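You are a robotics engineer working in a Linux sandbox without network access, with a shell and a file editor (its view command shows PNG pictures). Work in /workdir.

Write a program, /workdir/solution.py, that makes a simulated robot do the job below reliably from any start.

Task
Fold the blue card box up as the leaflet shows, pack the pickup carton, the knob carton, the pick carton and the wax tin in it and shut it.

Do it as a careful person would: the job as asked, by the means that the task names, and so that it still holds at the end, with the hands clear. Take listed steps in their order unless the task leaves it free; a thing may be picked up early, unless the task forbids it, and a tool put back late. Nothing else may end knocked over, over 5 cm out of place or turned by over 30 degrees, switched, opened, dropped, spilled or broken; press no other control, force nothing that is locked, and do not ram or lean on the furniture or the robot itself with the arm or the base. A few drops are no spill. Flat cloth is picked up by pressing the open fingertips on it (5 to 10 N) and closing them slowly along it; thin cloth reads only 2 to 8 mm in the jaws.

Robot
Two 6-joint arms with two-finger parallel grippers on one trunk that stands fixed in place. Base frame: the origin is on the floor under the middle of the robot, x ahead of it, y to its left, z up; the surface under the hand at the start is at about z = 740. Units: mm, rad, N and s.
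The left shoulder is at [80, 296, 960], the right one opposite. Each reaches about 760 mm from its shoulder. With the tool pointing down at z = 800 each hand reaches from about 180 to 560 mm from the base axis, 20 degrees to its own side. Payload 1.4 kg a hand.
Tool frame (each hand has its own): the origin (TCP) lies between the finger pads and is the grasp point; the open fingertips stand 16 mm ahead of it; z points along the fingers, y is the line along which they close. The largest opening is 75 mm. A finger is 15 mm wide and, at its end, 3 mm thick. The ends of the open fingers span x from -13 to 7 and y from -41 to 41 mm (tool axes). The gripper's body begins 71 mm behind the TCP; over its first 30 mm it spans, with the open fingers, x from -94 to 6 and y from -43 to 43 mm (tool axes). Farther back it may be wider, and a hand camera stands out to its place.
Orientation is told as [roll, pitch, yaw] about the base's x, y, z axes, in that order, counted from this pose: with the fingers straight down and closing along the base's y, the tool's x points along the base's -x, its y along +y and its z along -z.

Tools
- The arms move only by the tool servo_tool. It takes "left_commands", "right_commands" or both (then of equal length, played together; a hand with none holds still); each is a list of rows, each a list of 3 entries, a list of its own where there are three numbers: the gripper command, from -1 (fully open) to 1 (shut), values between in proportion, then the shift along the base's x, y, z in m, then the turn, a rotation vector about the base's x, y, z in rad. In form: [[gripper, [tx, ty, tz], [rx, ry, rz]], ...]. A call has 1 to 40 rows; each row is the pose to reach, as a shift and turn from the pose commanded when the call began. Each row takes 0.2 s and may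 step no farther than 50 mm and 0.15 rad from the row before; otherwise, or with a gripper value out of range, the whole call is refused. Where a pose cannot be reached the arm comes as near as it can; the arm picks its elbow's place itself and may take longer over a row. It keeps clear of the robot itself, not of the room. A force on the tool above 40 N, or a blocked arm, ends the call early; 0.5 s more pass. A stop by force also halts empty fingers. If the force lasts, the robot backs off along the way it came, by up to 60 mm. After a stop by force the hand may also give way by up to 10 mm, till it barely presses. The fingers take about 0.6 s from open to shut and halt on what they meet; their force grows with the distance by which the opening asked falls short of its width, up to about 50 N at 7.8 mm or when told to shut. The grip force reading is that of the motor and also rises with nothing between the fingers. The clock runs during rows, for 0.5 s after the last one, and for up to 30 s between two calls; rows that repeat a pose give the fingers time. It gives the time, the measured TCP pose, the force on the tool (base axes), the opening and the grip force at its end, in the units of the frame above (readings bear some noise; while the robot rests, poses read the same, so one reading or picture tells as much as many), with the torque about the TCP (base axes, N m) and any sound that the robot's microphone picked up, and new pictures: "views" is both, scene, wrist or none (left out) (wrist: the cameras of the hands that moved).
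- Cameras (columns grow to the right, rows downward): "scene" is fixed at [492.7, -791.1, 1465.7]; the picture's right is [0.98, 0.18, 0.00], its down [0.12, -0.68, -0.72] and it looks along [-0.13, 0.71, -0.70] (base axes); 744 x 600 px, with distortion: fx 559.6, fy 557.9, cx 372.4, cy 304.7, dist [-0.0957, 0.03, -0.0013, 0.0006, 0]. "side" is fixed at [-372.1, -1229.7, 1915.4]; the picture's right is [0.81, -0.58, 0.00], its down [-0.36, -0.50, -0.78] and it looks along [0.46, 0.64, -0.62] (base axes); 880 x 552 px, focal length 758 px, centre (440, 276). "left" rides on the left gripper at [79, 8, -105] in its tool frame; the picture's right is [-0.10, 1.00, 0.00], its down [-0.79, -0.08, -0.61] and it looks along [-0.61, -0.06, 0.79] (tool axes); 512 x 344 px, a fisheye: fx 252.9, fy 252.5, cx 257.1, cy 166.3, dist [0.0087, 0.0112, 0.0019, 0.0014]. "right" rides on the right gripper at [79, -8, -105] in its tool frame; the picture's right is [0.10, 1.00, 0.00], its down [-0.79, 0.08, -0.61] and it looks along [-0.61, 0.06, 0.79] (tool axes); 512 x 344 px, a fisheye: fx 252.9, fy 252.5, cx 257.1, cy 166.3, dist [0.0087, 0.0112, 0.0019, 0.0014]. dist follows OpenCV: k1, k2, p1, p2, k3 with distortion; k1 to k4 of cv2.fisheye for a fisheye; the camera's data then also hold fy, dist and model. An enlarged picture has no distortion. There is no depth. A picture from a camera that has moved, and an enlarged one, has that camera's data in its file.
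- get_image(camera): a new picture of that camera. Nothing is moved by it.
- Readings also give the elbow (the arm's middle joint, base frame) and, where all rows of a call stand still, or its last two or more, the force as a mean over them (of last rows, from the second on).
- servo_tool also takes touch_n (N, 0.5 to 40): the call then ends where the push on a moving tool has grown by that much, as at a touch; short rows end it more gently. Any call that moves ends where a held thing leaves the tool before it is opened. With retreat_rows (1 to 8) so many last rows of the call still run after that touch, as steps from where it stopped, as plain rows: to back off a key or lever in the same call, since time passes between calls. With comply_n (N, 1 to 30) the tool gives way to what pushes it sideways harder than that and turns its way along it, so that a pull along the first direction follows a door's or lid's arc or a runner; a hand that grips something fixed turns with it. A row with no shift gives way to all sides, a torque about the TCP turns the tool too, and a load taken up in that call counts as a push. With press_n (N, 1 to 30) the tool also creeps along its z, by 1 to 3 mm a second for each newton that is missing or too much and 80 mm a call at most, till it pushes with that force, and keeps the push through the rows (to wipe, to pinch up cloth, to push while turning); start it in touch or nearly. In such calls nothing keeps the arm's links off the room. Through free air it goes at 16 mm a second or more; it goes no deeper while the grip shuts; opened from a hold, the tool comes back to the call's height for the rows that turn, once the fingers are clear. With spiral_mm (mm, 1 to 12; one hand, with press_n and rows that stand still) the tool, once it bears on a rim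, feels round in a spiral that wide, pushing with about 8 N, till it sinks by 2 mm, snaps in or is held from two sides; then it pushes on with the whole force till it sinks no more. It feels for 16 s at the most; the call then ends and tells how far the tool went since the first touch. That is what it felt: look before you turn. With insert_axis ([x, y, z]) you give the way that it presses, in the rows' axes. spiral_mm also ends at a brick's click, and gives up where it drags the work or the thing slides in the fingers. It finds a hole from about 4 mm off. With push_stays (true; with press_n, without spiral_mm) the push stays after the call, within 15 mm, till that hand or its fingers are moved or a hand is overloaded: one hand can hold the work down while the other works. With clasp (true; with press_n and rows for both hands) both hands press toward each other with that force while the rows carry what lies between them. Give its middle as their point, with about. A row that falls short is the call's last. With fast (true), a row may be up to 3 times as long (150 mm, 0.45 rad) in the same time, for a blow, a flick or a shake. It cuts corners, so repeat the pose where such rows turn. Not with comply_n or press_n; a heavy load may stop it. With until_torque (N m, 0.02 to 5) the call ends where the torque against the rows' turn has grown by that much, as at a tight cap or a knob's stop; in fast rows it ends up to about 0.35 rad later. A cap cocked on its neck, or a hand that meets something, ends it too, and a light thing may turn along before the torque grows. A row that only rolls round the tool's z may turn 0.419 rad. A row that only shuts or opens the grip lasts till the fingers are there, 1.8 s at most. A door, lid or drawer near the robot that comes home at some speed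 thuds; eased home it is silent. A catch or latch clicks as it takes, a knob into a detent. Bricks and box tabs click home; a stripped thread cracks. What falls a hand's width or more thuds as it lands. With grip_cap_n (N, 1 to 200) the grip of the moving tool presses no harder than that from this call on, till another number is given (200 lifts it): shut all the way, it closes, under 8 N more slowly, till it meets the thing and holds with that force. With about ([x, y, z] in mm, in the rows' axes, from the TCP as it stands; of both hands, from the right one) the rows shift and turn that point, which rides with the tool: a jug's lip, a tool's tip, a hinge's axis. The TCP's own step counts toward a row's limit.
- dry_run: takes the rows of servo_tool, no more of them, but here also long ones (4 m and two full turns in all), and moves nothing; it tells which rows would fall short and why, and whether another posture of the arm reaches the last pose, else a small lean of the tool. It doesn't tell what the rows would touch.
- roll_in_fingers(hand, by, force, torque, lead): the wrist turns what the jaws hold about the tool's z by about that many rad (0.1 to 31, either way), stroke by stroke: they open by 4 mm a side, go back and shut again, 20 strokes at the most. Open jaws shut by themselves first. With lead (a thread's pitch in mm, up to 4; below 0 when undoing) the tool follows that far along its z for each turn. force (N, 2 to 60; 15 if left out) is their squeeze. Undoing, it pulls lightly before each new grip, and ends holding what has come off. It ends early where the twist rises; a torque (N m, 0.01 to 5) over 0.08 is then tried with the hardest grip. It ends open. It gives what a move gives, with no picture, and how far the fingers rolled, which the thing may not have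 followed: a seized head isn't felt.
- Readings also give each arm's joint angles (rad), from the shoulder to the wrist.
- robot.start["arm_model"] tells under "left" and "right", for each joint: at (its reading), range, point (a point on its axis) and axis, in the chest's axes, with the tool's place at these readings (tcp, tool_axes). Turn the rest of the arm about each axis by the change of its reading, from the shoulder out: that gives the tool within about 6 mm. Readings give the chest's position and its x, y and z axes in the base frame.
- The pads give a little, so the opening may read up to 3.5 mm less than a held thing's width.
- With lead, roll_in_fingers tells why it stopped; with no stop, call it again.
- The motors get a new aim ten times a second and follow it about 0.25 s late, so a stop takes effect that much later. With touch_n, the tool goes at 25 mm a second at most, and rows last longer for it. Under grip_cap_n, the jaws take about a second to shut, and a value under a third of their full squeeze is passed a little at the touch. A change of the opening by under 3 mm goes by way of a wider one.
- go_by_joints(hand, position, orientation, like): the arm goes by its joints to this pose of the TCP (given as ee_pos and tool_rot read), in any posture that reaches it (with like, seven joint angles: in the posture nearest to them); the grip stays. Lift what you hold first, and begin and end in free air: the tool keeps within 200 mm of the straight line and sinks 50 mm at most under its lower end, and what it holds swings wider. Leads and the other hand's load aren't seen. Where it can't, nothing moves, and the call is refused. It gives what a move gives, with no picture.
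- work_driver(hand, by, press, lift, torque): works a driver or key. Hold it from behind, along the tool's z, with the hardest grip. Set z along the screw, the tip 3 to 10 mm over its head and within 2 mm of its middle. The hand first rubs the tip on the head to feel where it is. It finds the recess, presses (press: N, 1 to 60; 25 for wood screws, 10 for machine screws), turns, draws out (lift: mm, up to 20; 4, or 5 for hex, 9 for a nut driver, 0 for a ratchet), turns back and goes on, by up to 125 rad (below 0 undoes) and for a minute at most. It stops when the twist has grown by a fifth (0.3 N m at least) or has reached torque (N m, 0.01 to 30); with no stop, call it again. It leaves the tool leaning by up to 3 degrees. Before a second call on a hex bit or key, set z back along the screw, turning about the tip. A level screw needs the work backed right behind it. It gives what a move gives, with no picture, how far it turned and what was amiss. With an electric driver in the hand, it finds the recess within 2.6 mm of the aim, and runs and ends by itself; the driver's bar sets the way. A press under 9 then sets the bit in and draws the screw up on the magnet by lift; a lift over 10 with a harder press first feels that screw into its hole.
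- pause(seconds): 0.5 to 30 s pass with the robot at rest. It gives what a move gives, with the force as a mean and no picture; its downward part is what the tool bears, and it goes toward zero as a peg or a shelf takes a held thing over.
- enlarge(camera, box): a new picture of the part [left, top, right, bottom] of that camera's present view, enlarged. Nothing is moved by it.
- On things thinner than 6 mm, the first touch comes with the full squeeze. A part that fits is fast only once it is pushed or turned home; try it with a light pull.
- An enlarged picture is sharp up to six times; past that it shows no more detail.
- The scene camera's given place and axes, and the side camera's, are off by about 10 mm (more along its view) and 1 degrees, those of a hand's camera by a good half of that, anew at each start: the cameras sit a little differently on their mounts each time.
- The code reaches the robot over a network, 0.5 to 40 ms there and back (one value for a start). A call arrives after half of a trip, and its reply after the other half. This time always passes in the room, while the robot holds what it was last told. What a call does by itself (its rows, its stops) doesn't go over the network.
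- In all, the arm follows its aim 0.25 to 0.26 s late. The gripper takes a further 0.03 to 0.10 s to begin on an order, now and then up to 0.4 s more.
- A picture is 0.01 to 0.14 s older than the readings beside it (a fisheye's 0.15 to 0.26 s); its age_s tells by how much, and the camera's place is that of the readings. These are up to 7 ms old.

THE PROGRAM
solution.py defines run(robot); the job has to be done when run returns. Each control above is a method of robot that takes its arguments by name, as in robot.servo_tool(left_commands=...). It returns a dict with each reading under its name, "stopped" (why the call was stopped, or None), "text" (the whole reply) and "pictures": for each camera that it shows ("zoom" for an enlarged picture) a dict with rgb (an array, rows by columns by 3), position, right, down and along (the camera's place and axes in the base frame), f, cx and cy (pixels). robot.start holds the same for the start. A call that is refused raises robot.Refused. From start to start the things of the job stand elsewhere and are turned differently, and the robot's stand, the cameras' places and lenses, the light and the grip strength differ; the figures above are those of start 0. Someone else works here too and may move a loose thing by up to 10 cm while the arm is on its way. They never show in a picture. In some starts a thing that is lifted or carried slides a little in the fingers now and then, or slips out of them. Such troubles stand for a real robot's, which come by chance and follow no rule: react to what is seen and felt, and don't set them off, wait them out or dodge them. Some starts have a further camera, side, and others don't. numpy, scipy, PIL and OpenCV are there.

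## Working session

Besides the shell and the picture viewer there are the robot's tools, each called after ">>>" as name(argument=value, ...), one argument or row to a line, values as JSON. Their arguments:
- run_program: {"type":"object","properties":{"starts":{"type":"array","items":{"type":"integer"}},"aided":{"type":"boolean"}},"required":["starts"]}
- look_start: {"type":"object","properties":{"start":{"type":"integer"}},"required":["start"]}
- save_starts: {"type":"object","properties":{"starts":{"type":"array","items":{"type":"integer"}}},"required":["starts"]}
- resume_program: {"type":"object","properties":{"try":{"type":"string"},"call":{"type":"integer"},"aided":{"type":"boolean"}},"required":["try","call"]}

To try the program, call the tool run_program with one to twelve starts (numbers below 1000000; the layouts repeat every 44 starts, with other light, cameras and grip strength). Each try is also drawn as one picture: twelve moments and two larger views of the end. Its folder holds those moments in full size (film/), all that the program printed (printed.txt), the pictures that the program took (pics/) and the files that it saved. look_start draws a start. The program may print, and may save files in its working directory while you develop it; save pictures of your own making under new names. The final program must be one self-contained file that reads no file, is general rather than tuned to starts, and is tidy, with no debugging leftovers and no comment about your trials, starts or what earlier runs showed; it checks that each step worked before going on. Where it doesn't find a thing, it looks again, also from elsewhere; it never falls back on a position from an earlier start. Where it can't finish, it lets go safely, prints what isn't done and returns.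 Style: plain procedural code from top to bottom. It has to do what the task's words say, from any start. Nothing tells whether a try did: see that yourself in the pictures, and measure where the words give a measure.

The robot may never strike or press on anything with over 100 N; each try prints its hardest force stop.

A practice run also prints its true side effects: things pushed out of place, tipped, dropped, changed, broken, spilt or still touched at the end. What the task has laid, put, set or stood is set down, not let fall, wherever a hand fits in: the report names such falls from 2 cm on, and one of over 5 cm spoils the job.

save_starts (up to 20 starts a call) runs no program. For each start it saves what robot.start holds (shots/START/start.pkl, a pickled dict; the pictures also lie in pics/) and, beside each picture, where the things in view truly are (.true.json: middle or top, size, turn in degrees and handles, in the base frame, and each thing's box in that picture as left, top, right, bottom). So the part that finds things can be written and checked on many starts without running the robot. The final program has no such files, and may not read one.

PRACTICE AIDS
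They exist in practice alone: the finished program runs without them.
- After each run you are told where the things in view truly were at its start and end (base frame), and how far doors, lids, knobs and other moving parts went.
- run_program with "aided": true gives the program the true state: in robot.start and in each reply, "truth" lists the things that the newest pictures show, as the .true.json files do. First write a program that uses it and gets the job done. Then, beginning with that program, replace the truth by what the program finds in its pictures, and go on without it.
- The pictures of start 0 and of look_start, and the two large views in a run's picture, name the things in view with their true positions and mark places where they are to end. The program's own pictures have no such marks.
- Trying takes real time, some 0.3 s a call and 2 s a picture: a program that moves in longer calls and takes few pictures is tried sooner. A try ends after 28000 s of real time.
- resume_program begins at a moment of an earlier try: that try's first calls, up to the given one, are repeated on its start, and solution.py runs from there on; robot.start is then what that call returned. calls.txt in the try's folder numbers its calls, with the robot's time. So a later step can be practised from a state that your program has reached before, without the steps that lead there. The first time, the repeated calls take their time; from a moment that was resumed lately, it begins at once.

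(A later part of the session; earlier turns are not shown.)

```bash
cd /workdir/dev; cat src/4_plan* src/5_motion*
```

```text
# ---------------------------------------------------------------- clearances

# Balls that cover an arm: link, centre in its axes, radius, and the finger that it rides on.
ARM_BALLS = [(0, 0, 0, z, 42, 0) for z in (160, 212, 264)]
ARM_BALLS += [(1, 60, 0, 60, 34, 0), (1, 131, 0, 55, 36, 0), (1, 190, 0, 60, 28, 0), (2, 4, 13, -2, 41, 0),
             (2, 1, -17, -1, 38, 0), (2, 71, 0, -79, 36, 0), (2, 67, 0, -48, 33, 0), (3, -10, 0, 2, 35, 0),
             (3, 0, 0, -26, 31, 0), (4, -44, 0, -110, 30, 0), (4, 86, 0, -124, 15, 0), (4, 41, 0, -116, 7, 0)]
ARM_BALLS += [(4, x, y, -80, 11, 0) for x in (-5, -45, -85) for y in (-35, 35)]
FINGER_BALLS = [(4, x, f * r, TIP[2] - d, r, f) for f in (-1, 1)
                for d, r, back in ((12, 3, 23), (28, 4.5, 37), (46, 6.5, 52), (62, 9, 72), (77, 12, 93))
                for x in np.linspace(7 - r, r - back, 3)]
BALLS = np.array(ARM_BALLS + FINGER_BALLS, float)
RADII = BALLS[:, 4]
BODY = len(ARM_BALLS)
PLATE = np.array([[-200, -500, 800], [160, 500, 860]])  # what the arms stand on
AMPLE = 22.0  # more clearance than this is no better

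CELL = 4.0  # of the table's map
MAP_CORNER = np.array([60.0, -780.0])
# The x of the table's near edge, and the distance to bulky things on a grid of double cells over the map.
room = {'near': 0.0, 'space': np.full((1, 1, 1), 99.0)}


def balls_at(hand, q, gap):
    parts = links(hand, q)
    centres = []
    for link in range(5):
        origin, R = parts[link]
        own = BALLS[BALLS[:, 0] == link]
        local = own[:, 1:4] + np.multiply.outer(np.multiply.outer(gap, own[:, 5]), [0, 0.5, 0])
        centres.append(origin[..., None, :] + local @ np.swapaxes(R, -1, -2))
    return np.concatenate(centres, -2)


def off_room(balls):
    """Clearance from the table and the bulky things on it, to which the fingers may go nearer."""
    cells = np.moveaxis(balls - np.r_[MAP_CORNER, TABLE], -1, 0) / (2 * CELL)
    space = ndimage.map_coordinates(room['space'], cells, order=1, mode='nearest') - RADII
    return np.minimum(np.minimum(space, balls[..., 2] - TABLE - RADII)[..., :BODY].min(-1), space[..., BODY:].min(-1) + 4)


def off_stand(hand, q):
    """Clearance from the robot's own stand, which it keeps as if the fingers were open."""
    balls = balls_at(hand, q, np.full(q.shape[:-1], 75))
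    plate = norm(np.maximum(np.maximum(PLATE[0] - balls, balls - PLATE[1]), 0), axis=-1) - 6
    foot = np.hypot(np.hypot(balls[..., 0] - 60, np.abs(balls[..., 1]) - 300), np.maximum(balls[..., 2] - 970, 0)) - 68
    return (np.minimum(plate, foot) - RADII).min(-1) - caution['margin']


def off_panels(balls, states, names=FOLDS):
    """Clearance from those of the named panels that are raised in these states."""
    least = np.full(balls.shape[:-2], 99.0)
    for state, name in product(states, names):
        if outline(state, name)[:, 2].max() > TABLE + 8:
            R, t = frame(state, name)
            beyond = (balls - t) @ (R @ BOUNDS[name][0].T) - BOUNDS[name][1]
            gaps = np.hypot(np.maximum(beyond[..., :-2].max(-1), 0), beyond[..., -1] + HALF_CARD) - RADII
            least = np.minimum(least, gaps.min(-1) - HALF_CARD)
    return least


def off_arm(balls, others):
    """Clearance from the other arm in all of the given poses."""
    others = others.reshape(-1, len(BALLS), 3)
    flat = others.reshape(-1, 3)
    squares = (balls * balls).sum(-1)[..., None] + (flat * flat).sum(-1) - 2 * balls @ flat.T
    return ((np.sqrt(np.maximum(squares, 0)) - np.tile(RADII, len(others))).min(-1) - RADII).min(-1) - 4 - caution['margin']


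def off_limits(slack):
    """The joints' distance from their stops, as a clearance."""
    return 4 * deg(slack) - 8


def aims_for(hand, q, load):
    """The joint angles to ask for, so that the arm stands at q and exerts this load."""
    return q - arms[hand]['offset'] + joint_give(hand, q, load)


def off_robot(hand, q, aims):
    """Clearance from the stand and the joints' stops, of the arm and of its aims."""
    return np.min([off_limits(np.minimum(aims - JOINT_MIN, JOINT_MAX - aims).min(-1)) + 8,
                   off_stand(hand, q), off_stand(hand, aims)], 0)


def sweep(hand, way):
    """The arm's balls along a way, and its least clearance from the room and the robot itself."""
    q, slack = inverse(hand, np.array([w.p for w in way]), np.array([w.R for w in way]))
    balls = balls_at(hand, q, np.array([w.gap for w in way]))
    least = min(off_limits(slack).min(), off_room(balls).min())
    if least > -20:
        least = min(least, off_robot(hand, q, aims_for(hand, q, np.array([w.load for w in way]))).min())
    return balls, least


def claimed(hand, way):
    """The balls of the arm along a way, and of its aims where it pushes: the other arm must keep off both."""
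    q = np.array([joints_at(hand, w) for w in way])
    loads, gaps = np.array([w.load for w in way]), np.array([w.gap for w in way])
    pushing = norm(loads[:, :3], axis=1) > 3
    return balls_at(hand, np.vstack([q, aims_for(hand, q, loads)[pushing]]), np.r_[gaps, gaps[pushing]])


# ---------------------------------------------------------------- choosing hands and grasps

HOLD_POSES = [(lean, from_rotvec(rad(lean) * np.array([cos(toward), sin(toward), 0])) @ spin(2, rad(yaw)) @ DOWNWARD)
              for lean, toward in [(0, 0)] + list(product((15, 28, 40), range(0, 360, 30)))
              for yaw in range(-180, 180, 30)]
# Places to hold the box down: u, v and a cost.
ON_FLOOR = [(u, v, abs(u) / 30) for u in (-60, -30, 0, 30, 60) for v in (-50, -20, 15, 50)]
ON_FRONT = [(u, v, v / 12) for u in (-60, -20, 20, 60) for v in (110, 165)]
ON_LID = [(u, v, abs(u) / 30) for u in (-60, -30, 0, 30, 60) for v in (-155, -185, -220)]

Plan = namedtuple('Plan', 'score hand grasp balls hold')
NO_PLAN = Plan(-99, None, None, None, None)


def options(**choices):
    """All grasps that these choices give, the earlier choices being the preferred ones."""
    return [(1.5 * sum(rank for rank, _ in picks), {key: value for key, (_, value) in zip(choices, picks)})
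            for picks in product(*map(enumerate, choices.values()))]


def plan_hold(hand, states, spots, others):
    """The best way for this hand to press the box down, clear of the folding and the other arm."""
    spots = [s for s in spots if over_floor(states[0], s[0], s[1], 0)[0] > room['near'] + 25]
    if not spots:
        return -99, None
    tips = np.array([over_floor(states[0], u, v, 2 * HALF_CARD) for u, v, _ in spots])
    spot, pose = np.divmod(np.arange(len(spots) * len(HOLD_POSES)), len(HOLD_POSES))
    R = np.array([R for _, R in HOLD_POSES])[pose]
    cost = (np.array([lean for lean, _ in HOLD_POSES])[pose] / 12) ** 2 + np.array(spots)[spot, 2]
    q, slack = inverse(hand, tips[spot] - R @ TIP, R)
    usable = np.flatnonzero(off_limits(slack) > 0)
    best = (-99, None)
    for chunk in np.array_split(usable[np.argsort(cost[usable])], 1 + len(usable) // 150):
        if not len(chunk) or best[0] > AMPLE - cost[chunk[0]]:
            break
        balls = balls_at(hand, q[chunk], np.zeros(len(chunk)))
        aims = aims_for(hand, q[chunk], np.r_[-15 * UP, 0, 0, 0])
        least = np.min([off_limits(slack[chunk]), off_room(balls), off_robot(hand, q[chunk], aims), 1.5 * off_panels(balls, states)], 0)
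        for pose in (q[chunk], aims):
            fair = least > max(best[0], -15)
            if fair.any():
                least[fair] = np.minimum(least[fair], off_arm(balls_at(hand, pose[fair], np.zeros(fair.sum())), others) + 4 * (pose is aims))
        score = np.minimum(least, AMPLE) - cost[chunk] * np.clip(least / AMPLE, 0, 0.9)
        k = chunk[score.argmax()]
        if score.max() > best[0]:
            best = (score.max(), (spots[spot[k]][:2], R[k]))
    return best


def plan(box, make_way, grasps, touched=(), states=None, spots=None, off_more=None):
    """The best grasp for a move and, if spots are given, how the other hand holds the box.

    off_more gives a further clearance from the grasp and the arm's balls.
    """
    still = [name for name in FOLDS if name not in carried_by(touched)]
    rated = []
    for cost, grasp in grasps:
        balls, least = sweep(grasp['hand'], make_way(grasp))
        if least > -20:
            least = min(least, 1.5 * off_panels(balls, [box], still).min() + 6)
            if off_more:
                least = min(least, off_more(grasp, balls))
        score = min(least, AMPLE) - cost * np.clip(least / AMPLE, 0, 0.9)
        rated.append((score, grasp))
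    best = NO_PLAN
    for score, grasp in sorted(rated, key=lambda option: -option[0])[:10]:
        if best is not NO_PLAN and (score <= best.score or best.score > 12):
            break
        balls, hold = claimed(grasp['hand'], make_way(grasp)), None
        if spots is not None:
            held, hold = plan_hold(OTHER[grasp['hand']], states, spots, balls)
            score = min(score, held)
        if best is NO_PLAN or score > best.score:
            best = Plan(score, grasp['hand'], grasp, balls, hold)
    return best


def plan_lift(box, name):
    def on_table(grasp, _=None):
        return lift_way(box, name, grasp)[1].p[0] - room['near'] - 8 - 36 * (name in ('side-', 'wing-'))
    reach = {'wing': 12, 'inner': 18}.get(name.rstrip('+-'), 35)  # the inner wall has tabs farther out
    grasps = options(hand=('right', 'left'), flip=(1, -1), along=(0, -reach, reach), pitch=(3, -3))
    grasps = [option for option in grasps if on_table(option[1]) > -4]
    return plan(box, lambda grasp: lift_way(box, name, grasp), grasps, [name], off_more=on_table)


def fold_way(box, name, grasp, over):
    return (ear_way if 'ear' in name else push_way)(box, name, grasp, over)


def plan_fold(box, name, over):
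    if 'ear' in name:
        grasps = options(hand=('left', 'right'), yaw=(0, 180), lean=(20, 35), pitch=(0, -15, 15, -30, 30))
    else:
        reach = 15 if name.startswith('wing') else 45
        grasps = options(hand=('right', 'left'), flip=(1, -1), along=(0, -reach, reach), pitch=(0, -12, 12, -22, 22))
    if 'lid' in lineage(name):
        spots = ON_LID
    else:
        spots = ON_FLOOR + (ON_FRONT if name.startswith('side') and box['inner'] < 5 else [])

    def key_poses(grasp):
        before, swing, overbend, after = fold_way(box, name, grasp, over)
        return before + swing[3::3] + overbend + after[-1:]
    states = [{**box, name: angle} for angle in np.linspace(box[name], over, 5)]
    return plan(box, key_poses, grasps, [name], states, spots)


def plan_roll(box):
    def key_poses(grasp):
        return roll_way(box, grasp)[::2] + [astride_front(box, grasp, 19, 31, 12), astride_front(box, grasp, 70, 38)]
    states = [state for state, _ in roll_states(box)[::2]]
    return plan(box, key_poses, options(hand=('left',), pitch=(0, -6, 6)), ['front', 'side+', 'side-'], states,
                [spot for spot in ON_FLOOR if abs(spot[0]) < 40 and spot[1] < 0])


def plan_seat(box, mark):
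    grasps = options(hand=('left', 'right'), yaw=(90, -90, 55, -55, 125, -125), pitch=(0, -12, 12, -24))
    return plan(box, lambda grasp: seat_way(box, mark, grasp)[::3], grasps, ['side' + mark])


def standing_walls(box):
    return [name for name in ('front', 'side-', 'side+') if 70 < box[name] < 105]


def drag_point(box):
    return np.r_[point(box, 'floor', 0, -60)[:2], 0]


def plan_move(box, goal):
    """How to move the box: by a wall, or, while none stands, by pressing on it."""
    walls = standing_walls(box)
    if not walls:
        grasps = options(hand=('right', 'left'), yaw=(0, 30, -30, 60, -60), pitch=(0, -12, -24))
        return plan(box, lambda grasp: drag_way(drag_point(box), drag_point(goal), grasp), grasps)
    grasps = options(hand=('right', 'left'), wall=walls, flip=(1, -1), along=(0, -40, 40), pitch=(0, -15, 15, -28, 28))

    def key_poses(grasp):
        return [pinch_wall(state, grasp['wall'], grasp, height, 36) for state in (box, goal) for height in (25, 80)]
    if box['back'] > 25:
        grasps = sorted(grasps, key=lambda option: -min(12, off_panels(
            sweep(option[1]['hand'], key_poses(option[1])[:2])[0], [box], carried_by(['back'])).min()))[:60]
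    return plan(box, key_poses, grasps, FOLDS)


# ---------------------------------------------------------------- moving the arms

link = {}  # the robot
now = {}  # its latest readings
# For each arm: its goal (a way point), the aim last sent, the lead that makes up for joint
# friction, the true joints less the read ones, and where it holds the box down, if it does.
arms = {}
box = {}  # the box as it is believed to be
locked = []  # the folds that the tabs hold


def measured(hand):
    R = Rotation.from_euler('xyz', now[hand + '_tool_rot']).as_matrix() @ DOWNWARD
    return Way(np.array(now[hand + '_ee_pos'], float), R, opening(hand))


def opening(hand):
    return float(np.clip(now[hand + '_finger_gap'], 0, 75))


def true_joints(hand):
    return joints_at(hand, measured(hand)) + arms[hand]['offset']


def true_pose(hand):
    return Way(*forward(hand, true_joints(hand)), opening(hand))


def goal(hand):
    return arms[hand]['goal']


def balls_of(hand):
    return balls_at(hand, true_joints(hand), opening(hand))


def between(a, b, s):
    return Way(a.p + (b.p - a.p) * s, from_rotvec(to_rotvec(b.R @ a.R.T) * s) @ a.R, b.gap,
               a.load + (b.load - a.load) * s)


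def apart(a, b):
    return norm(a.p - b.p), norm(to_rotvec(a.R @ b.R.T))


def reset_aim(hand):
    """Makes the arm's present pose its aim; after a stop the aim is not known exactly."""
    pose = measured(hand)
    arms[hand]['aim'] = pose._replace(gap=arms[hand]['aim'].gap)
    try:
        now.update(link['robot'].go_by_joints(hand=hand, position=now[hand + '_ee_pos'],
                                              orientation=now[hand + '_tool_rot'], like=now[hand + '_joint angles']))
    except link['robot'].Refused:
        pass  # back_off does it again in free air


def send(hand, aims, **extra):
    """Plays aims as rows of servo_tool. Gives False where a held thing slipped out meanwhile."""
    arm, kept = arms[hand], True
    while aims:
        rows, last = [], arm['aim']
        for aim in aims:
            far, turned = apart(last, aim)
            count = 1 + int(max(far / 48, turned / 0.14))
            rows += [between(last, aim, (i + 1) / count) for i in range(count)]
            last = aim
        commands = [[float(np.clip(1 - row.gap / 37.5, -1, 1)), ((row.p - arm['aim'].p) / 1000).tolist(),
                     to_rotvec(row.R @ arm['aim'].R.T).tolist()] for row in rows[:40]]
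        try:
            now.update(link['robot'].servo_tool(**{hand + '_commands': commands}, **extra))
        except link['robot'].Refused as refusal:
            raise Setback(str(refusal)) from None
        arm['aim'], aims, stop = rows[:40][-1], rows[40:], now['stopped']
        link['clicks'] += now['text'].count('click')
        short = re.search(r'as far as the arm can: row ([\d, ]+)', now['text'])
        if stop or short and ('would meet' in now['text'] or int(short[1].split(',')[-1]) == len(commands)):
            holding = arms[OTHER[hand]]['aim']
            for each in SIDE:
                reset_aim(each)
            if not stop or 'the robot' in stop or 'other arm' in stop:
                caution['margin'] += 6
            elif 'blocked' in stop:
                caution['force'] = max(0.7, caution['force'] - 0.13)
            if not stop or 'left the tool' not in stop:
                raise Setback(stop or 'the arm fell short')
            kept, aims = False, rows[int(re.search(r'row (\d+)', stop)[1]) - 1:]
            send(OTHER[hand], [holding])
    return kept


def play(hand, rows):
    """Sends true way points, making up for the joints' offsets, friction and give."""
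    arm, aims = arms[hand], []
    lead, before = arm['lead'], joints_at(hand, arm['goal'])
    for row in rows:
        q, slack = inverse(hand, row.p, row.R)
        lead = np.clip(lead + 1.5 * (q - before), np.minimum(-JOINT_FRICTION, lead), np.maximum(JOINT_FRICTION, lead))
        aim, before = aims_for(hand, q, row.load) + lead, q
        if min(slack, (aim - JOINT_MIN).min(), (JOINT_MAX - aim).min()) < -0.09:
            raise Setback('out of reach')
        aims.append(Way(*forward(hand, np.clip(aim, JOINT_MIN + 0.006, JOINT_MAX - 0.006)), row.gap))
    arm.update(goal=rows[-1], lead=lead)
    return send(hand, aims)


def move(hand, *ways, step=30):
    """Goes through way points, at most `step` mm a row."""
    rows, last = [], goal(hand)
    for way in ways:
        far, turned = apart(last, way)
        change = way.gap - last.gap
        count = max(1, int(np.ceil(max(far / step, turned / min(0.12, step / 60), abs(change) / max(1.5 * step, 6.5),
                                       norm((way.load - last.load)[:3]) / 3) - 1e-6)))
        stages = max(1, min(count, int(abs(change) / 3.2)))  # the fingers take no smaller steps
        for s in np.arange(1, count + 1) / count:
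            rows.append(between(last, way, s)._replace(gap=last.gap + change * np.ceil(s * stages - 1e-9) / stages))
        last = way
    return play(hand, rows)


def grip(hand, gap, rows=3):
    return play(hand, [goal(hand)._replace(gap=gap)] * rows)


def settle(hand, within=1.2, times=2):
    """Makes up for what the joints' friction has left of the way."""
    arm = arms[hand]
    for _ in range(times):
        if norm(true_pose(hand).p - goal(hand).p) < within:
            return
        short = joints_at(hand, goal(hand)) - true_joints(hand)
        arm['lead'] = np.clip(arm['lead'] + short * (1 + 0.5 * (short * arm['lead'] < 0)),
                              -3 * JOINT_FRICTION, 3 * JOINT_FRICTION)
        play(hand, [goal(hand)])


def steer(hand, ways, bias):
    """Goes through way points shifted by a bias. Gives the bias that would have led to the last one."""
    move(hand, *(way._replace(p=way.p + bias) for way in ways), step=6)
    return bias + ways[-1].p - true_pose(hand).p


def wait(seconds):
    now.update(link['robot'].pause(seconds=seconds))


def set_offset(hand, offset):
    """Takes a new estimate of the joints' offsets without moving the arm."""
    arm = arms[hand]
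    p, R = forward(hand, joints_at(hand, arm['goal']) + offset - arm['offset'])
    arm.update(goal=arm['goal']._replace(p=p, R=R), offset=offset)


def raised(hand, p, R, height):
    """Joint angles for these poses, lifted until the hand's lowest point is at this height."""
    corners = np.array([(0, 40, 16), (0, -40, 16), (90, 0, -115), (-94, 43, -71), (-94, -43, -71)])
    lowest = p[..., 2] + (R[..., 2, :] @ corners.T).min(-1)
    q = inverse(hand, p + np.maximum(0, height - lowest)[..., None] * UP, R)[0]
    return np.clip(q, JOINT_MIN + 0.05, JOINT_MAX - 0.05)


def route(hand, target, detours=0):
    """The joint angles of a free way to the target, and whether the other arm is clear of it."""
    start, other, best = goal(hand), balls_of(OTHER[hand]), None
    ends = np.array([joints_at(hand, start), joints_at(hand, target)])

    def above(way, height, aside=0, inward=0):
        return raised(hand, way.p + [0, SIDE[hand] * aside, 0] + inward * ([60, 300 * SIDE[hand], way.p[2]] - way.p), way.R, height)

    def ways():
        for height, first, last in product((815, 860, 920, 990), (0, 130), (0, 130)):
            low = min(height, 860) if first or last else height
            yield [above(start, low), above(start, height if first else low, first),
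                   above(target, height if last else low, last), above(target, low)], not (first or last)
        for first, last in ((0, 0.2), (0.2, 0), (0.2, 0.2), (0, 0.35), (0.35, 0)):
            yield [above(start, 815), above(start, 860, 0, first), above(target, 860, 0, last), above(target, 815)], True
        for _ in range(detours):
            via = np.clip(ends[0] + link['lots'].normal(0, 0.4, 6) - [0.3, 0, 0, 0, 0, 0], JOINT_MIN + 0.1, JOINT_MAX - 0.1)
            yield [above(start, 815), raised(hand, *forward(hand, via), 860), above(target, 860), above(target, 815)], True
    for stops, will_do in ways():
        stops = [ends[0], *stops, ends[1]]
        legs = [np.linspace(a, b, 2 + int(np.abs(b - a).max() / 0.06))[1:] for a, b in zip(stops, stops[1:])
                if np.abs(b - a).max() > 1e-3]
        legs = [raised(hand, *forward(hand, leg), 815) if 0 < i < len(legs) - 1 else leg for i, leg in enumerate(legs)]
        q = np.vstack([ends[:1], *legs])
        balls = balls_at(hand, q, np.full(len(q), max(target.gap, start.gap)))
        clear = np.array([off_arm(balls, other), off_room(balls), off_stand(hand, q), off_panels(balls, [box])])
        lack = np.maximum(np.minimum(12, clear[:, [0, -1]].min(1) - 3) - clear.min(1), 0)
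        cost = 10 * lack.sum() + np.abs(np.diff(q, axis=0)).max(1).sum()
        if best is None or cost < best[0]:
            best = (cost, q, lack[0] < 4 and clear[0, -1] > 0)
        if will_do and not lack.any():
            break
    return best[1:]


def travel(hand, target, has_way=True):
    """Goes over everything to the target; if it has the right of way, the other arm makes room."""
    let_go(hand)
    q, free = route(hand, target)
    if has_way and not free and arms[OTHER[hand]]['hold'] is None and not is_parked(OTHER[hand]):
        if not route(OTHER[hand], parking(OTHER[hand]), 200)[1]:
            travel(hand, parking(hand), False)
        travel(OTHER[hand], parking(OTHER[hand]), False)
        free = False
    if not free:
        q = route(hand, target, 200)[0]
    set_offset(hand, rad(belief['mean'][OFFSETS[hand]]))
    gap = min(goal(hand).gap, target.gap)
    ways, last = [], q[0]
    for qi in q[1:-1]:
        if np.abs(qi - last).max() > 0.065:
            ways.append(Way(*forward(hand, qi), gap if len(ways) < 2 else target.gap))
            last = qi
    return move(hand, *ways, target, step=45)


def parking(hand):
    return Way(np.array([270, 410.0 * SIDE[hand], 990]), DOWNWARD, goal(hand).gap)


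def is_parked(hand):
    return norm(goal(hand).p - parking(hand).p) < 40


def park(hand):
    if not is_parked(hand):
        travel(hand, parking(hand))


def stand_aside(plan):
    """Parks the idle arm if it is in the way of a plan."""
    if off_arm(plan.balls, balls_of(OTHER[plan.hand])).min() < 25:
        park(OTHER[plan.hand])


def carrying(hand):
    return link['laden'] == hand and goal(hand).gap == 0 and opening(hand) > 25


def hold_down(hand, u, v, R, force, height=2 * HALF_CARD):
    """Presses the box on the table with the shut fingertips."""
    def at(above, down=0.0):
        return fingertip(over_floor(box, u, v, height + above), R, 0, -down * UP)
    if off_arm(claimed(hand, [at(45), at(-2, force)]), balls_of(OTHER[hand])).min() < 9:
        park(OTHER[hand])
    approach(hand, lambda: at(45))
    move(hand, at(7))
    settle(hand, 2)
    lean = deg(np.arccos(-R[2, 2]))
    move(hand, at(-4), at(-2, bearable(max(lean, 2.5 * lean - 42), force)), step=4)
    arms[hand]['hold'] = (u, v)
    expect_slide(2.5)


def brace(hand, force):
    """Changes the force of a hand that holds the box down."""
    way = goal(hand)
    move(hand, fingertip(way.p + way.R @ TIP, way.R, 0, force))


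def let_go(hand):
    if arms[hand]['hold'] is not None:
        arms[hand]['hold'] = None
        way = goal(hand)
        move(hand, shifted(way, 2 * UP), shifted(way, 10 * UP), step=8)
        expect_slide(2.5)


def back_off():
    """After a setback: takes all force off, lets go of the box and lifts both hands clear."""
    order = sorted(SIDE, key=lambda each: arms[each]['hold'] is not None)
    for hand in order:
        pose, asked = true_pose(hand), goal(hand).gap
        arms[hand].update(goal=pose._replace(gap=asked), lead=np.zeros(6), hold=None)
        opened = min(75, pose.gap + 16) if pose.gap > 42 else 75
        grip(hand, opened if pose.gap > 3 and not carrying(hand) else asked, 4)
    for hand in order + order[:1]:
        pose = true_pose(hand)
        if pose.p[2] < 842:
            arms[hand]['goal'] = pose._replace(gap=goal(hand).gap)
            try:
                move(hand, Way(*forward(hand, raised(hand, pose.p + 15 * UP, pose.R, 830)), goal(hand).gap), step=15)
            except Setback:
                arms[hand]['goal'] = true_pose(hand)._replace(gap=goal(hand).gap)  # the other hand has to go first
    for hand in order:
        reset_aim(hand)
    expect_slide(8)
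```

```bash
cd /workdir/dev; cat src/7_table* src/8_look*
```

```text
# ---------------------------------------------------------------- seeing the table and the spares

# Length, width and height of each spare, and its place in the box: u, v and turn.
Item = namedtuple('Item', 'length width height slot')
ITEMS = {'pickup carton': Item(82, 46, 26, (8, 0, -90)), 'knob carton': Item(56, 36, 24, (64, 5, -90)),
         'pick carton': Item(50, 38, 18, (-52, 28, 0)), 'wax tin': Item(47, 47, 19, (-52, -33, 0))}
items = {}  # x, y and turn of the spares that are still on the table

MAP = np.stack(np.meshgrid(MAP_CORNER[0] + CELL * np.arange(200), MAP_CORNER[1] + CELL * np.arange(350)), -1)


def item_outline(name, place):
    item = ITEMS[name]
    if item.length == item.width:
        corners = np.array([(cos(a), sin(a)) for a in range(0, 360, 20)])
    else:
        corners = np.array([(-1, -1), (1, -1), (1, 1), (-1, 1)])
    return corners * [item.length / 2, item.width / 2] @ spin(2, rad(place[2]))[:2, :2].T + place[:2]


def covered(outlines):
    """The map's cells under these convex outlines."""
    cells = np.zeros(MAP.shape[:2], np.uint8)
    for corners in outlines:
        fill_hull(cells, (corners[:, :2] - MAP_CORNER) / CELL, 1)
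    return cells > 0


def footprint(states):
    return covered(outline(state, name) for state in states for name in PANELS)


def distance_to(cells):
    return CELL * np.minimum(cv2.distanceTransform((~cells).astype(np.uint8), cv2.DIST_L2, 5), 100)


def on_map(values, points):
    return sample(values, (points[..., :2] - MAP_CORNER) / CELL)


def things(but=None):
    """The cells taken by all that lies about, but for the box and the named spare."""
    return room['clutter'] | covered(item_outline(name, place) for name, place in items.items() if name != but)


def hues(shot):
    """Against the table's colour, as logarithms: green over red, blue over red, and brightness."""
    logs = np.log(shot.rgb + 6)
    hue = np.stack([logs[..., 1] - logs[..., 0], logs[..., 2] - logs[..., 0], logs.max(-1)], -1)
    x, y = np.moveaxis(on_plane(camera(shot), 0), -1, 0)
    wood = (shot.seen > 0) & (x > room['near'] + 10) & (x < room['near'] + 330) & (np.abs(y + 100) < 450) & (hue[..., 1] < -0.3)
    lens = lenses[shot.hand]
    if wood.sum() > 12000 or 'wood' not in lens:
        lens['wood'] = np.median(hue[wood if wood.any() else shot.seen > 0], 0)
    return np.moveaxis(hue - lens['wood'], -1, 0)


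def coloured(name, green, blue, bright):
    """The pixels that have a spare's colour: surely so, and allowing for glare."""
    tint = green - 0.45 * blue
    if name == 'pickup carton':
        grey = (blue < 1.0) & (np.abs(green - 0.35 * blue) < 0.2)
        black = grey & (blue > -0.3) & (bright < np.where(blue > 0.12, -0.6, -1.05))
        return black, black | grey & (blue > 0.12) & (bright < 0.7 * blue - 0.55)
    if name == 'knob carton':
        return (tint > 0.2) & (blue < -0.1) & (green < 0.25), (tint > np.where(bright > 0.17, 0.03, 0.09)) & (blue < 0.4) & (green < 0.3)
    if name == 'pick carton':
        return [(green > least) & (green - 0.6 * blue > 0.05) & (blue - green < 0.35) for least in (0.35, 0.2)]
    return tint < -0.25, tint < -0.13


def silhouette(cam, name, place, base):
    corners = item_outline(name, place)
    return project(cam, np.array([(*c, TABLE + base + z) for c in corners for z in (0, ITEMS[name].height)]))


def fit_item(shot, name, patch, place, base):
    """Fits a spare's silhouette to a patch of pixels. Gives how well it fits, and the place."""
    cam = camera(shot)
    rows, columns = np.nonzero(patch)
    pad = int(0.6 * max(np.ptp(rows), np.ptp(columns))) + 4
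    corner = np.maximum([columns.min() - pad, rows.min() - pad], 0)
    window = np.s_[corner[1]:rows.max() + pad, corner[0]:columns.max() + pad]
    zoom = max(1, 80 // pad)
    own, seen = (cv2.resize(m[window].astype(np.uint8), None, fx=zoom, fy=zoom, interpolation=cv2.INTER_NEAREST)
                 for m in (patch, shot.seen))

    def overlap(trial):
        mask = np.zeros_like(own)
        fill_hull(mask, (silhouette(cam, name, trial, base) - corner + 0.5) * zoom - 0.5, 1)
        whole, shown, common = (cv2.countNonZero(m) for m in (mask, mask & seen, mask & own))
        return common / (shown + cv2.countNonZero(own) - common) - 0.15 * (1 - shown / max(whole, 1))
    place = max((np.r_[place, turn] for turn in range(0, 180, 15)), key=overlap)
    for step in (6, 6, 3, 3, 1.5, 1.5, 0.7):
        for axis in np.diag([1, 1, 1.5]):
            place = max((place + k * step * axis for k in (0, -1, 1)), key=overlap)
    return overlap(place), place


def foreign(green, blue, bright):
    """The pixels that are not the table, lit or shaded."""
    return (np.abs(green) > 0.17) | (np.abs(blue) > 0.28) | (bright < -1.0)


def patches(mask):
    """The connected parts of a mask, their holes filled."""
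    mask = cv2.morphologyEx(mask.astype(np.uint8), cv2.MORPH_CLOSE, np.ones((3, 3)))
    mask = cv2.morphologyEx(ndimage.binary_fill_holes(mask).astype(np.uint8), cv2.MORPH_OPEN, np.ones((4, 4)))
    _, labels, stats, _ = cv2.connectedComponentsWithStats(mask)
    return [labels == label for label in np.flatnonzero(stats[1:, cv2.CC_STAT_AREA] > 80) + 1]


def find_item(shot, name, base=0.0):
    """How well the picture shows this spare, from 0 to 1, and where."""
    cam, hue = camera(shot), hues(shot)
    ground = on_plane(cam, base + 0.7 * ITEMS[name].height)
    steep = norm(ground - cam.position[:2], axis=-1) < 1.7 * (cam.position[2] - TABLE)
    table = (shot.seen > 0) & (ground[..., 0] > room['near'] - 10) & steep
    bare = ~foreign(*hue) | (shot.blue > 0.4)
    masks, best = coloured(name, *hue), (0.0, None)
    for patch in (patch & table for mask in masks for patch in patches(mask & table)):
        place = ground[patch].mean(0)
        area = cv2.contourArea(cv2.convexHull(silhouette(cam, name, np.r_[place, 0], base).astype(np.float32)))
        if 0.4 < patch.sum() / area < 1.5 and masks[0][patch].mean() > 0.08 and place[0] > room['near'] + 10:
            rating, place = fit_item(shot._replace(seen=table), name, patch, place, base)
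            away = cv2.distanceTransform((~patch).astype(np.uint8), cv2.DIST_L2, 3) / np.sqrt(area)
            around = bare[(away > 0.15) & (away < 0.35) & (shot.seen > 0)]
            rating *= min(1, around.sum() / (0.65 * around.size + 1))
            if name in items and norm(place[:2] - items[name][:2]) > 40:
                rating -= 0.3 * on_map(room['clutter'].astype(float), place[None])[0]
            best = max(best, (rating, place), key=lambda found: found[0])
    return best


def map_table(shots):
    """Finds the table's near edge and marks the cells at which the pictures show something else."""
    room['near'] = box['x'] - 100
    ground = np.dstack([MAP, np.full(MAP.shape[:2], TABLE)])
    weights, brightness, odd = [], [], []
    for shot in shots:
        cam, hue = camera(shot), hues(shot)
        pixels = project(cam, ground)
        weights.append(sample(shot.seen, pixels, 0) * (norm(ground - cam.position, axis=-1) / 300) ** -4)
        brightness.append(sample(hue[2], pixels))
        odd.append(sample(foreign(*hue).astype(np.float32), pixels))
    total = np.sum(weights, 0)
    brightness, odd = (np.sum(np.multiply(weights, values), 0) / (total + 1e-9) for values in (brightness, odd))
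    x, y = MAP[0, :, 0], MAP[:, 0, 1]
    step = np.where((total[:, 4:] > 0) & (total[:, :-4] > 0), np.clip(brightness[:, 4:] - brightness[:, :-4], -1, 1), 0)
    expected = (x[2:-2] < box['x'] - 80) & (x[2:-2] > box['x'] - 280)
    room['near'] = x[2 + np.argmax(step[np.abs(y + 100) < 350].mean(0) * expected)]
    clutter = ((odd > 0.55) | (total == 0)) & (distance_to(footprint([box])) > 14) & (MAP[..., 0] > room['near'] + 20)
    room.update(clutter=ndimage.binary_opening(clutter, np.ones((2, 2))), seen=total > 0)


def unmap_items():
    """Takes the spares off the map."""
    own = distance_to(covered(item_outline(name, place) for name, place in items.items()))
    labels = ndimage.label(room['clutter'])[0]
    small = [label for label in np.unique(labels[own < 10]) if (labels == label).sum() * CELL ** 2 < 16000]
    room['clutter'] &= ~np.isin(labels, small) & (own > 16)


def map_space():
    """Gives the bulky things a height: those at the back lean away, as the leaflets do."""
    bulky = ndimage.binary_opening(ndimage.binary_fill_holes(room['clutter'] & room['seen']), np.ones((14, 14)))
    back = bulky & (MAP[..., 0] > room['near'] + 300)
    tops = np.maximum(85 * (bulky & ~back), np.minimum(1.8 * CELL * np.maximum.accumulate(back, 1).cumsum(1), 290))
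    solid = tops.T[::2, ::2, None] > 2 * CELL * np.arange(50)
    room['space'] = 2 * CELL * (ndimage.distance_transform_edt(~solid) - ndimage.distance_transform_edt(solid))


# ---------------------------------------------------------------- looking

def viewpoint(target, height, yaw=0, pitch=0, roll=0, gap=75):
    """The pose whose camera, this high over the target, has it in the free half of its picture."""
    R = spin(2, rad(yaw)) @ spin(1, rad(pitch)) @ spin(0, rad(roll)) @ DOWNWARD
    ray = R @ [-sin(20), 0, cos(20)]
    return Way(target + ray * height / ray[2] - R @ [79, 0, -105], R, gap)


def raised_folds():
    """The folds that are bent and free to move."""
    return [name for name in FOLDS if abs(box[name]) > 8 and name not in locked + ['top']]


def study_afresh(shot):
    """Studies a picture again, as if the angles of the raised panels in it were not known."""
    cov, shown = belief['cov'].copy(), edges_in_view(shot, belief['mean']).panel
    doubted = {name: box[name] for name in raised_folds() if list(PANELS).index(name) in shown and doubt(name) <= 6}
    expect(12, doubted)
    if doubted and study(shot):
        return True
    belief['cov'] = cov
    return False


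def look(hand):
    """Takes a picture and learns from it. Gives it, and whether it bore the belief out."""
    shot = take_shot(hand)
    fits = study(shot) or study_afresh(shot)
    if fits:
        set_offset(hand, rad(belief['mean'][OFFSETS[hand]] + belief['mean'][POSTURE[hand]]))
    return shot, fits


def view_gain(hand, view, wanted):
    """How much of the wanted numbers' doubt a picture from this pose should take away."""
    q = joints_at(hand, view) - arms[hand]['offset']
    shot = masked(Shot(hand, q, view.gap, balls_of(OTHER[hand])))
    edges = edges_in_view(shot, belief['mean'])
    if edges.weight.sum() < 25:
        return 0
    slopes, cov = edge_slopes(shot, belief['mean'], edges), belief['cov'].copy()
    cov[POSTURE[hand]] = cov[:, POSTURE[hand]] = 0
    cov[POSTURE[hand], POSTURE[hand]] = 0.3 ** 2
    after = np.linalg.inv(np.linalg.inv(cov) + slopes.T * edges.weight @ slopes / 3 ** 2)
    return np.log(cov.diagonal()[wanted] / after.diagonal()[wanted]).sum()


def best_view(hands, targets, wanted):
    """Of some free poses drawn by lot, the one that tells most about the wanted numbers."""
    lots, rated = link['lots'], []
    for _ in range(600):
        hand, target = hands[lots.integers(len(hands))], targets[lots.integers(len(targets))]
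        view = viewpoint(target, *lots.uniform([200, -100, -30, -35], [330, 100, 20, 35]), goal(hand).gap)
        balls, least = sweep(hand, [view])
        if (least > 15 and (balls[0, :, 2] - RADII).min() > 825 and off_panels(balls, [box])[0] > 20
                and off_arm(balls, balls_of(OTHER[hand]))[0] > 15 and (view.p + view.R @ lenses[hand]['at'])[0] > 200):
            far = np.abs(joints_at(hand, view) - joints_at(hand, goal(hand))).max()
            crossed = SIDE[hand] * (view.p[1] - goal(OTHER[hand]).p[1]) < 0
            rated.append((view_gain(hand, view, wanted) / (1 + 0.12 * far + 2 * crossed), hand, view))
            if len(rated) == 30:
                break
    if not rated:
        raise Failure('no free view of the box')
    return max(rated, key=lambda option: option[0])[1:]


def inspect(*names):
    """Looks at the box from elsewhere until its place and these folds are known."""
    misses = 0
    for _ in range(8):
        unknown = [name for name in names if doubt(name) > 3.5]
        if not unknown and doubt('x') < 7:
            return
        hand, view = best_view([hand for hand in SIDE if arms[hand]['hold'] is None and not carrying(hand)],
                               [outline(box, name).mean(0) for name in ['floor'] + unknown],
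                               [STATE_KEYS.index(key) for key in unknown or ('x', 'y', 'turn')])
        travel(hand, view)
        if not look(hand)[1]:
            misses += 1
            expect_slide(20)
            if misses % 2 == 0:
                expect(12, {name: box[name] for name in raised_folds()})
    if doubt('x') >= 7:
        raise Failure('the box cannot be made out')
    expect(3, {name: box[name] for name in names if doubt(name) > 3.5})  # hidden from all sides, so as it should be


def approach(hand, first):
    """Goes to a move's first way point, as first() gives it, and makes sure of the box from there or from elsewhere."""
    planned = first()
    travel(hand, planned)
    fits = look(hand)[1]
    if not fits:
        expect_slide(20)
        inspect()
    far, turned = apart(planned, first())
    if far > 30 or turned > 0.25:
        raise Setback('the box has been moved')
    if not fits:
        travel(hand, first())
        look(hand)


def view_of(hand, x, y, height, yaw):
    """A reachable pose that shows this place of the table past the robot's stand."""
    def rating(view):
        passing = x + ((view.p + view.R @ lenses[hand]['at'])[0] - x) * (PLATE[1, 2] - TABLE) / height
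        balls, least = sweep(hand, [view])
        return min(least, 12, passing - PLATE[1, 0] - 20, off_panels(balls, [box])[0] - 8)
    return max((viewpoint(np.array([x, y, TABLE]), height, yaw * share, pitch)
                for share in (1, 0.5, 0) for pitch in (0, -12, 10, 22, -24, -36)), key=rating)


def sight(name):
    """Finds a spare afresh: where it was last seen, or else anywhere on the table."""
    last = [(*items[name][:2], height, yaw) for height, yaw in ((235, 0), (290, -45))] if name in items else []
    for view in last + [(x, y, 290, yaw) for yaw in (25, -35) for y in (150, -50, 320) for x in (300, 560)]:
        travel('left', view_of('left', *view))
        rating, place = find_item(look('left')[0], name)
        if rating > 0.7:
            items[name] = place
            return
    raise Failure(f'the {name} cannot be found')


def survey():
    """Finds the box, calibrates both arms on it, and maps the table."""
    shots = []
    for hand, places in (('right', ((330, -500), (540, -350), (340, -190), (250, -300), (430, -100))),
                         ('left', ((290, 200), (590, 170), (440, 0), (250, 50), (380, 320)))):
        park(OTHER[hand])
        for count, (x, y) in enumerate(places, 1):
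            travel(hand, view_of(hand, x, y, 340, 0))
            shots.append(take_shot(hand))
            if count >= 3 and calibrate_mount(shots[-count:]):
                break
    shots = sorted(map(masked, shots), key=lambda shot: -np.count_nonzero((shot.blue > 0.5) & shot.seen))
    for shot in shots:
        study(shot)
    inspect()
    for hand in ('left', 'right'):
        park(OTHER[hand])
        for _ in range(3):
            travel(*best_view([hand], [over_floor(box, 0, v, 0) for v in (100, -50, -220)], OFFSETS[hand]))
            shots.append(look(hand)[0])
    for hand in SIDE:
        redraw(POSTURE[hand], 0, 0.3)
    map_table(shots)
    for name in ITEMS:
        rating, place = max((find_item(shot, name) for shot in shots), key=lambda found: found[0])
        if rating > 0.75:
            items[name] = place
        else:
            sight(name)
    unmap_items()
    map_space()
```

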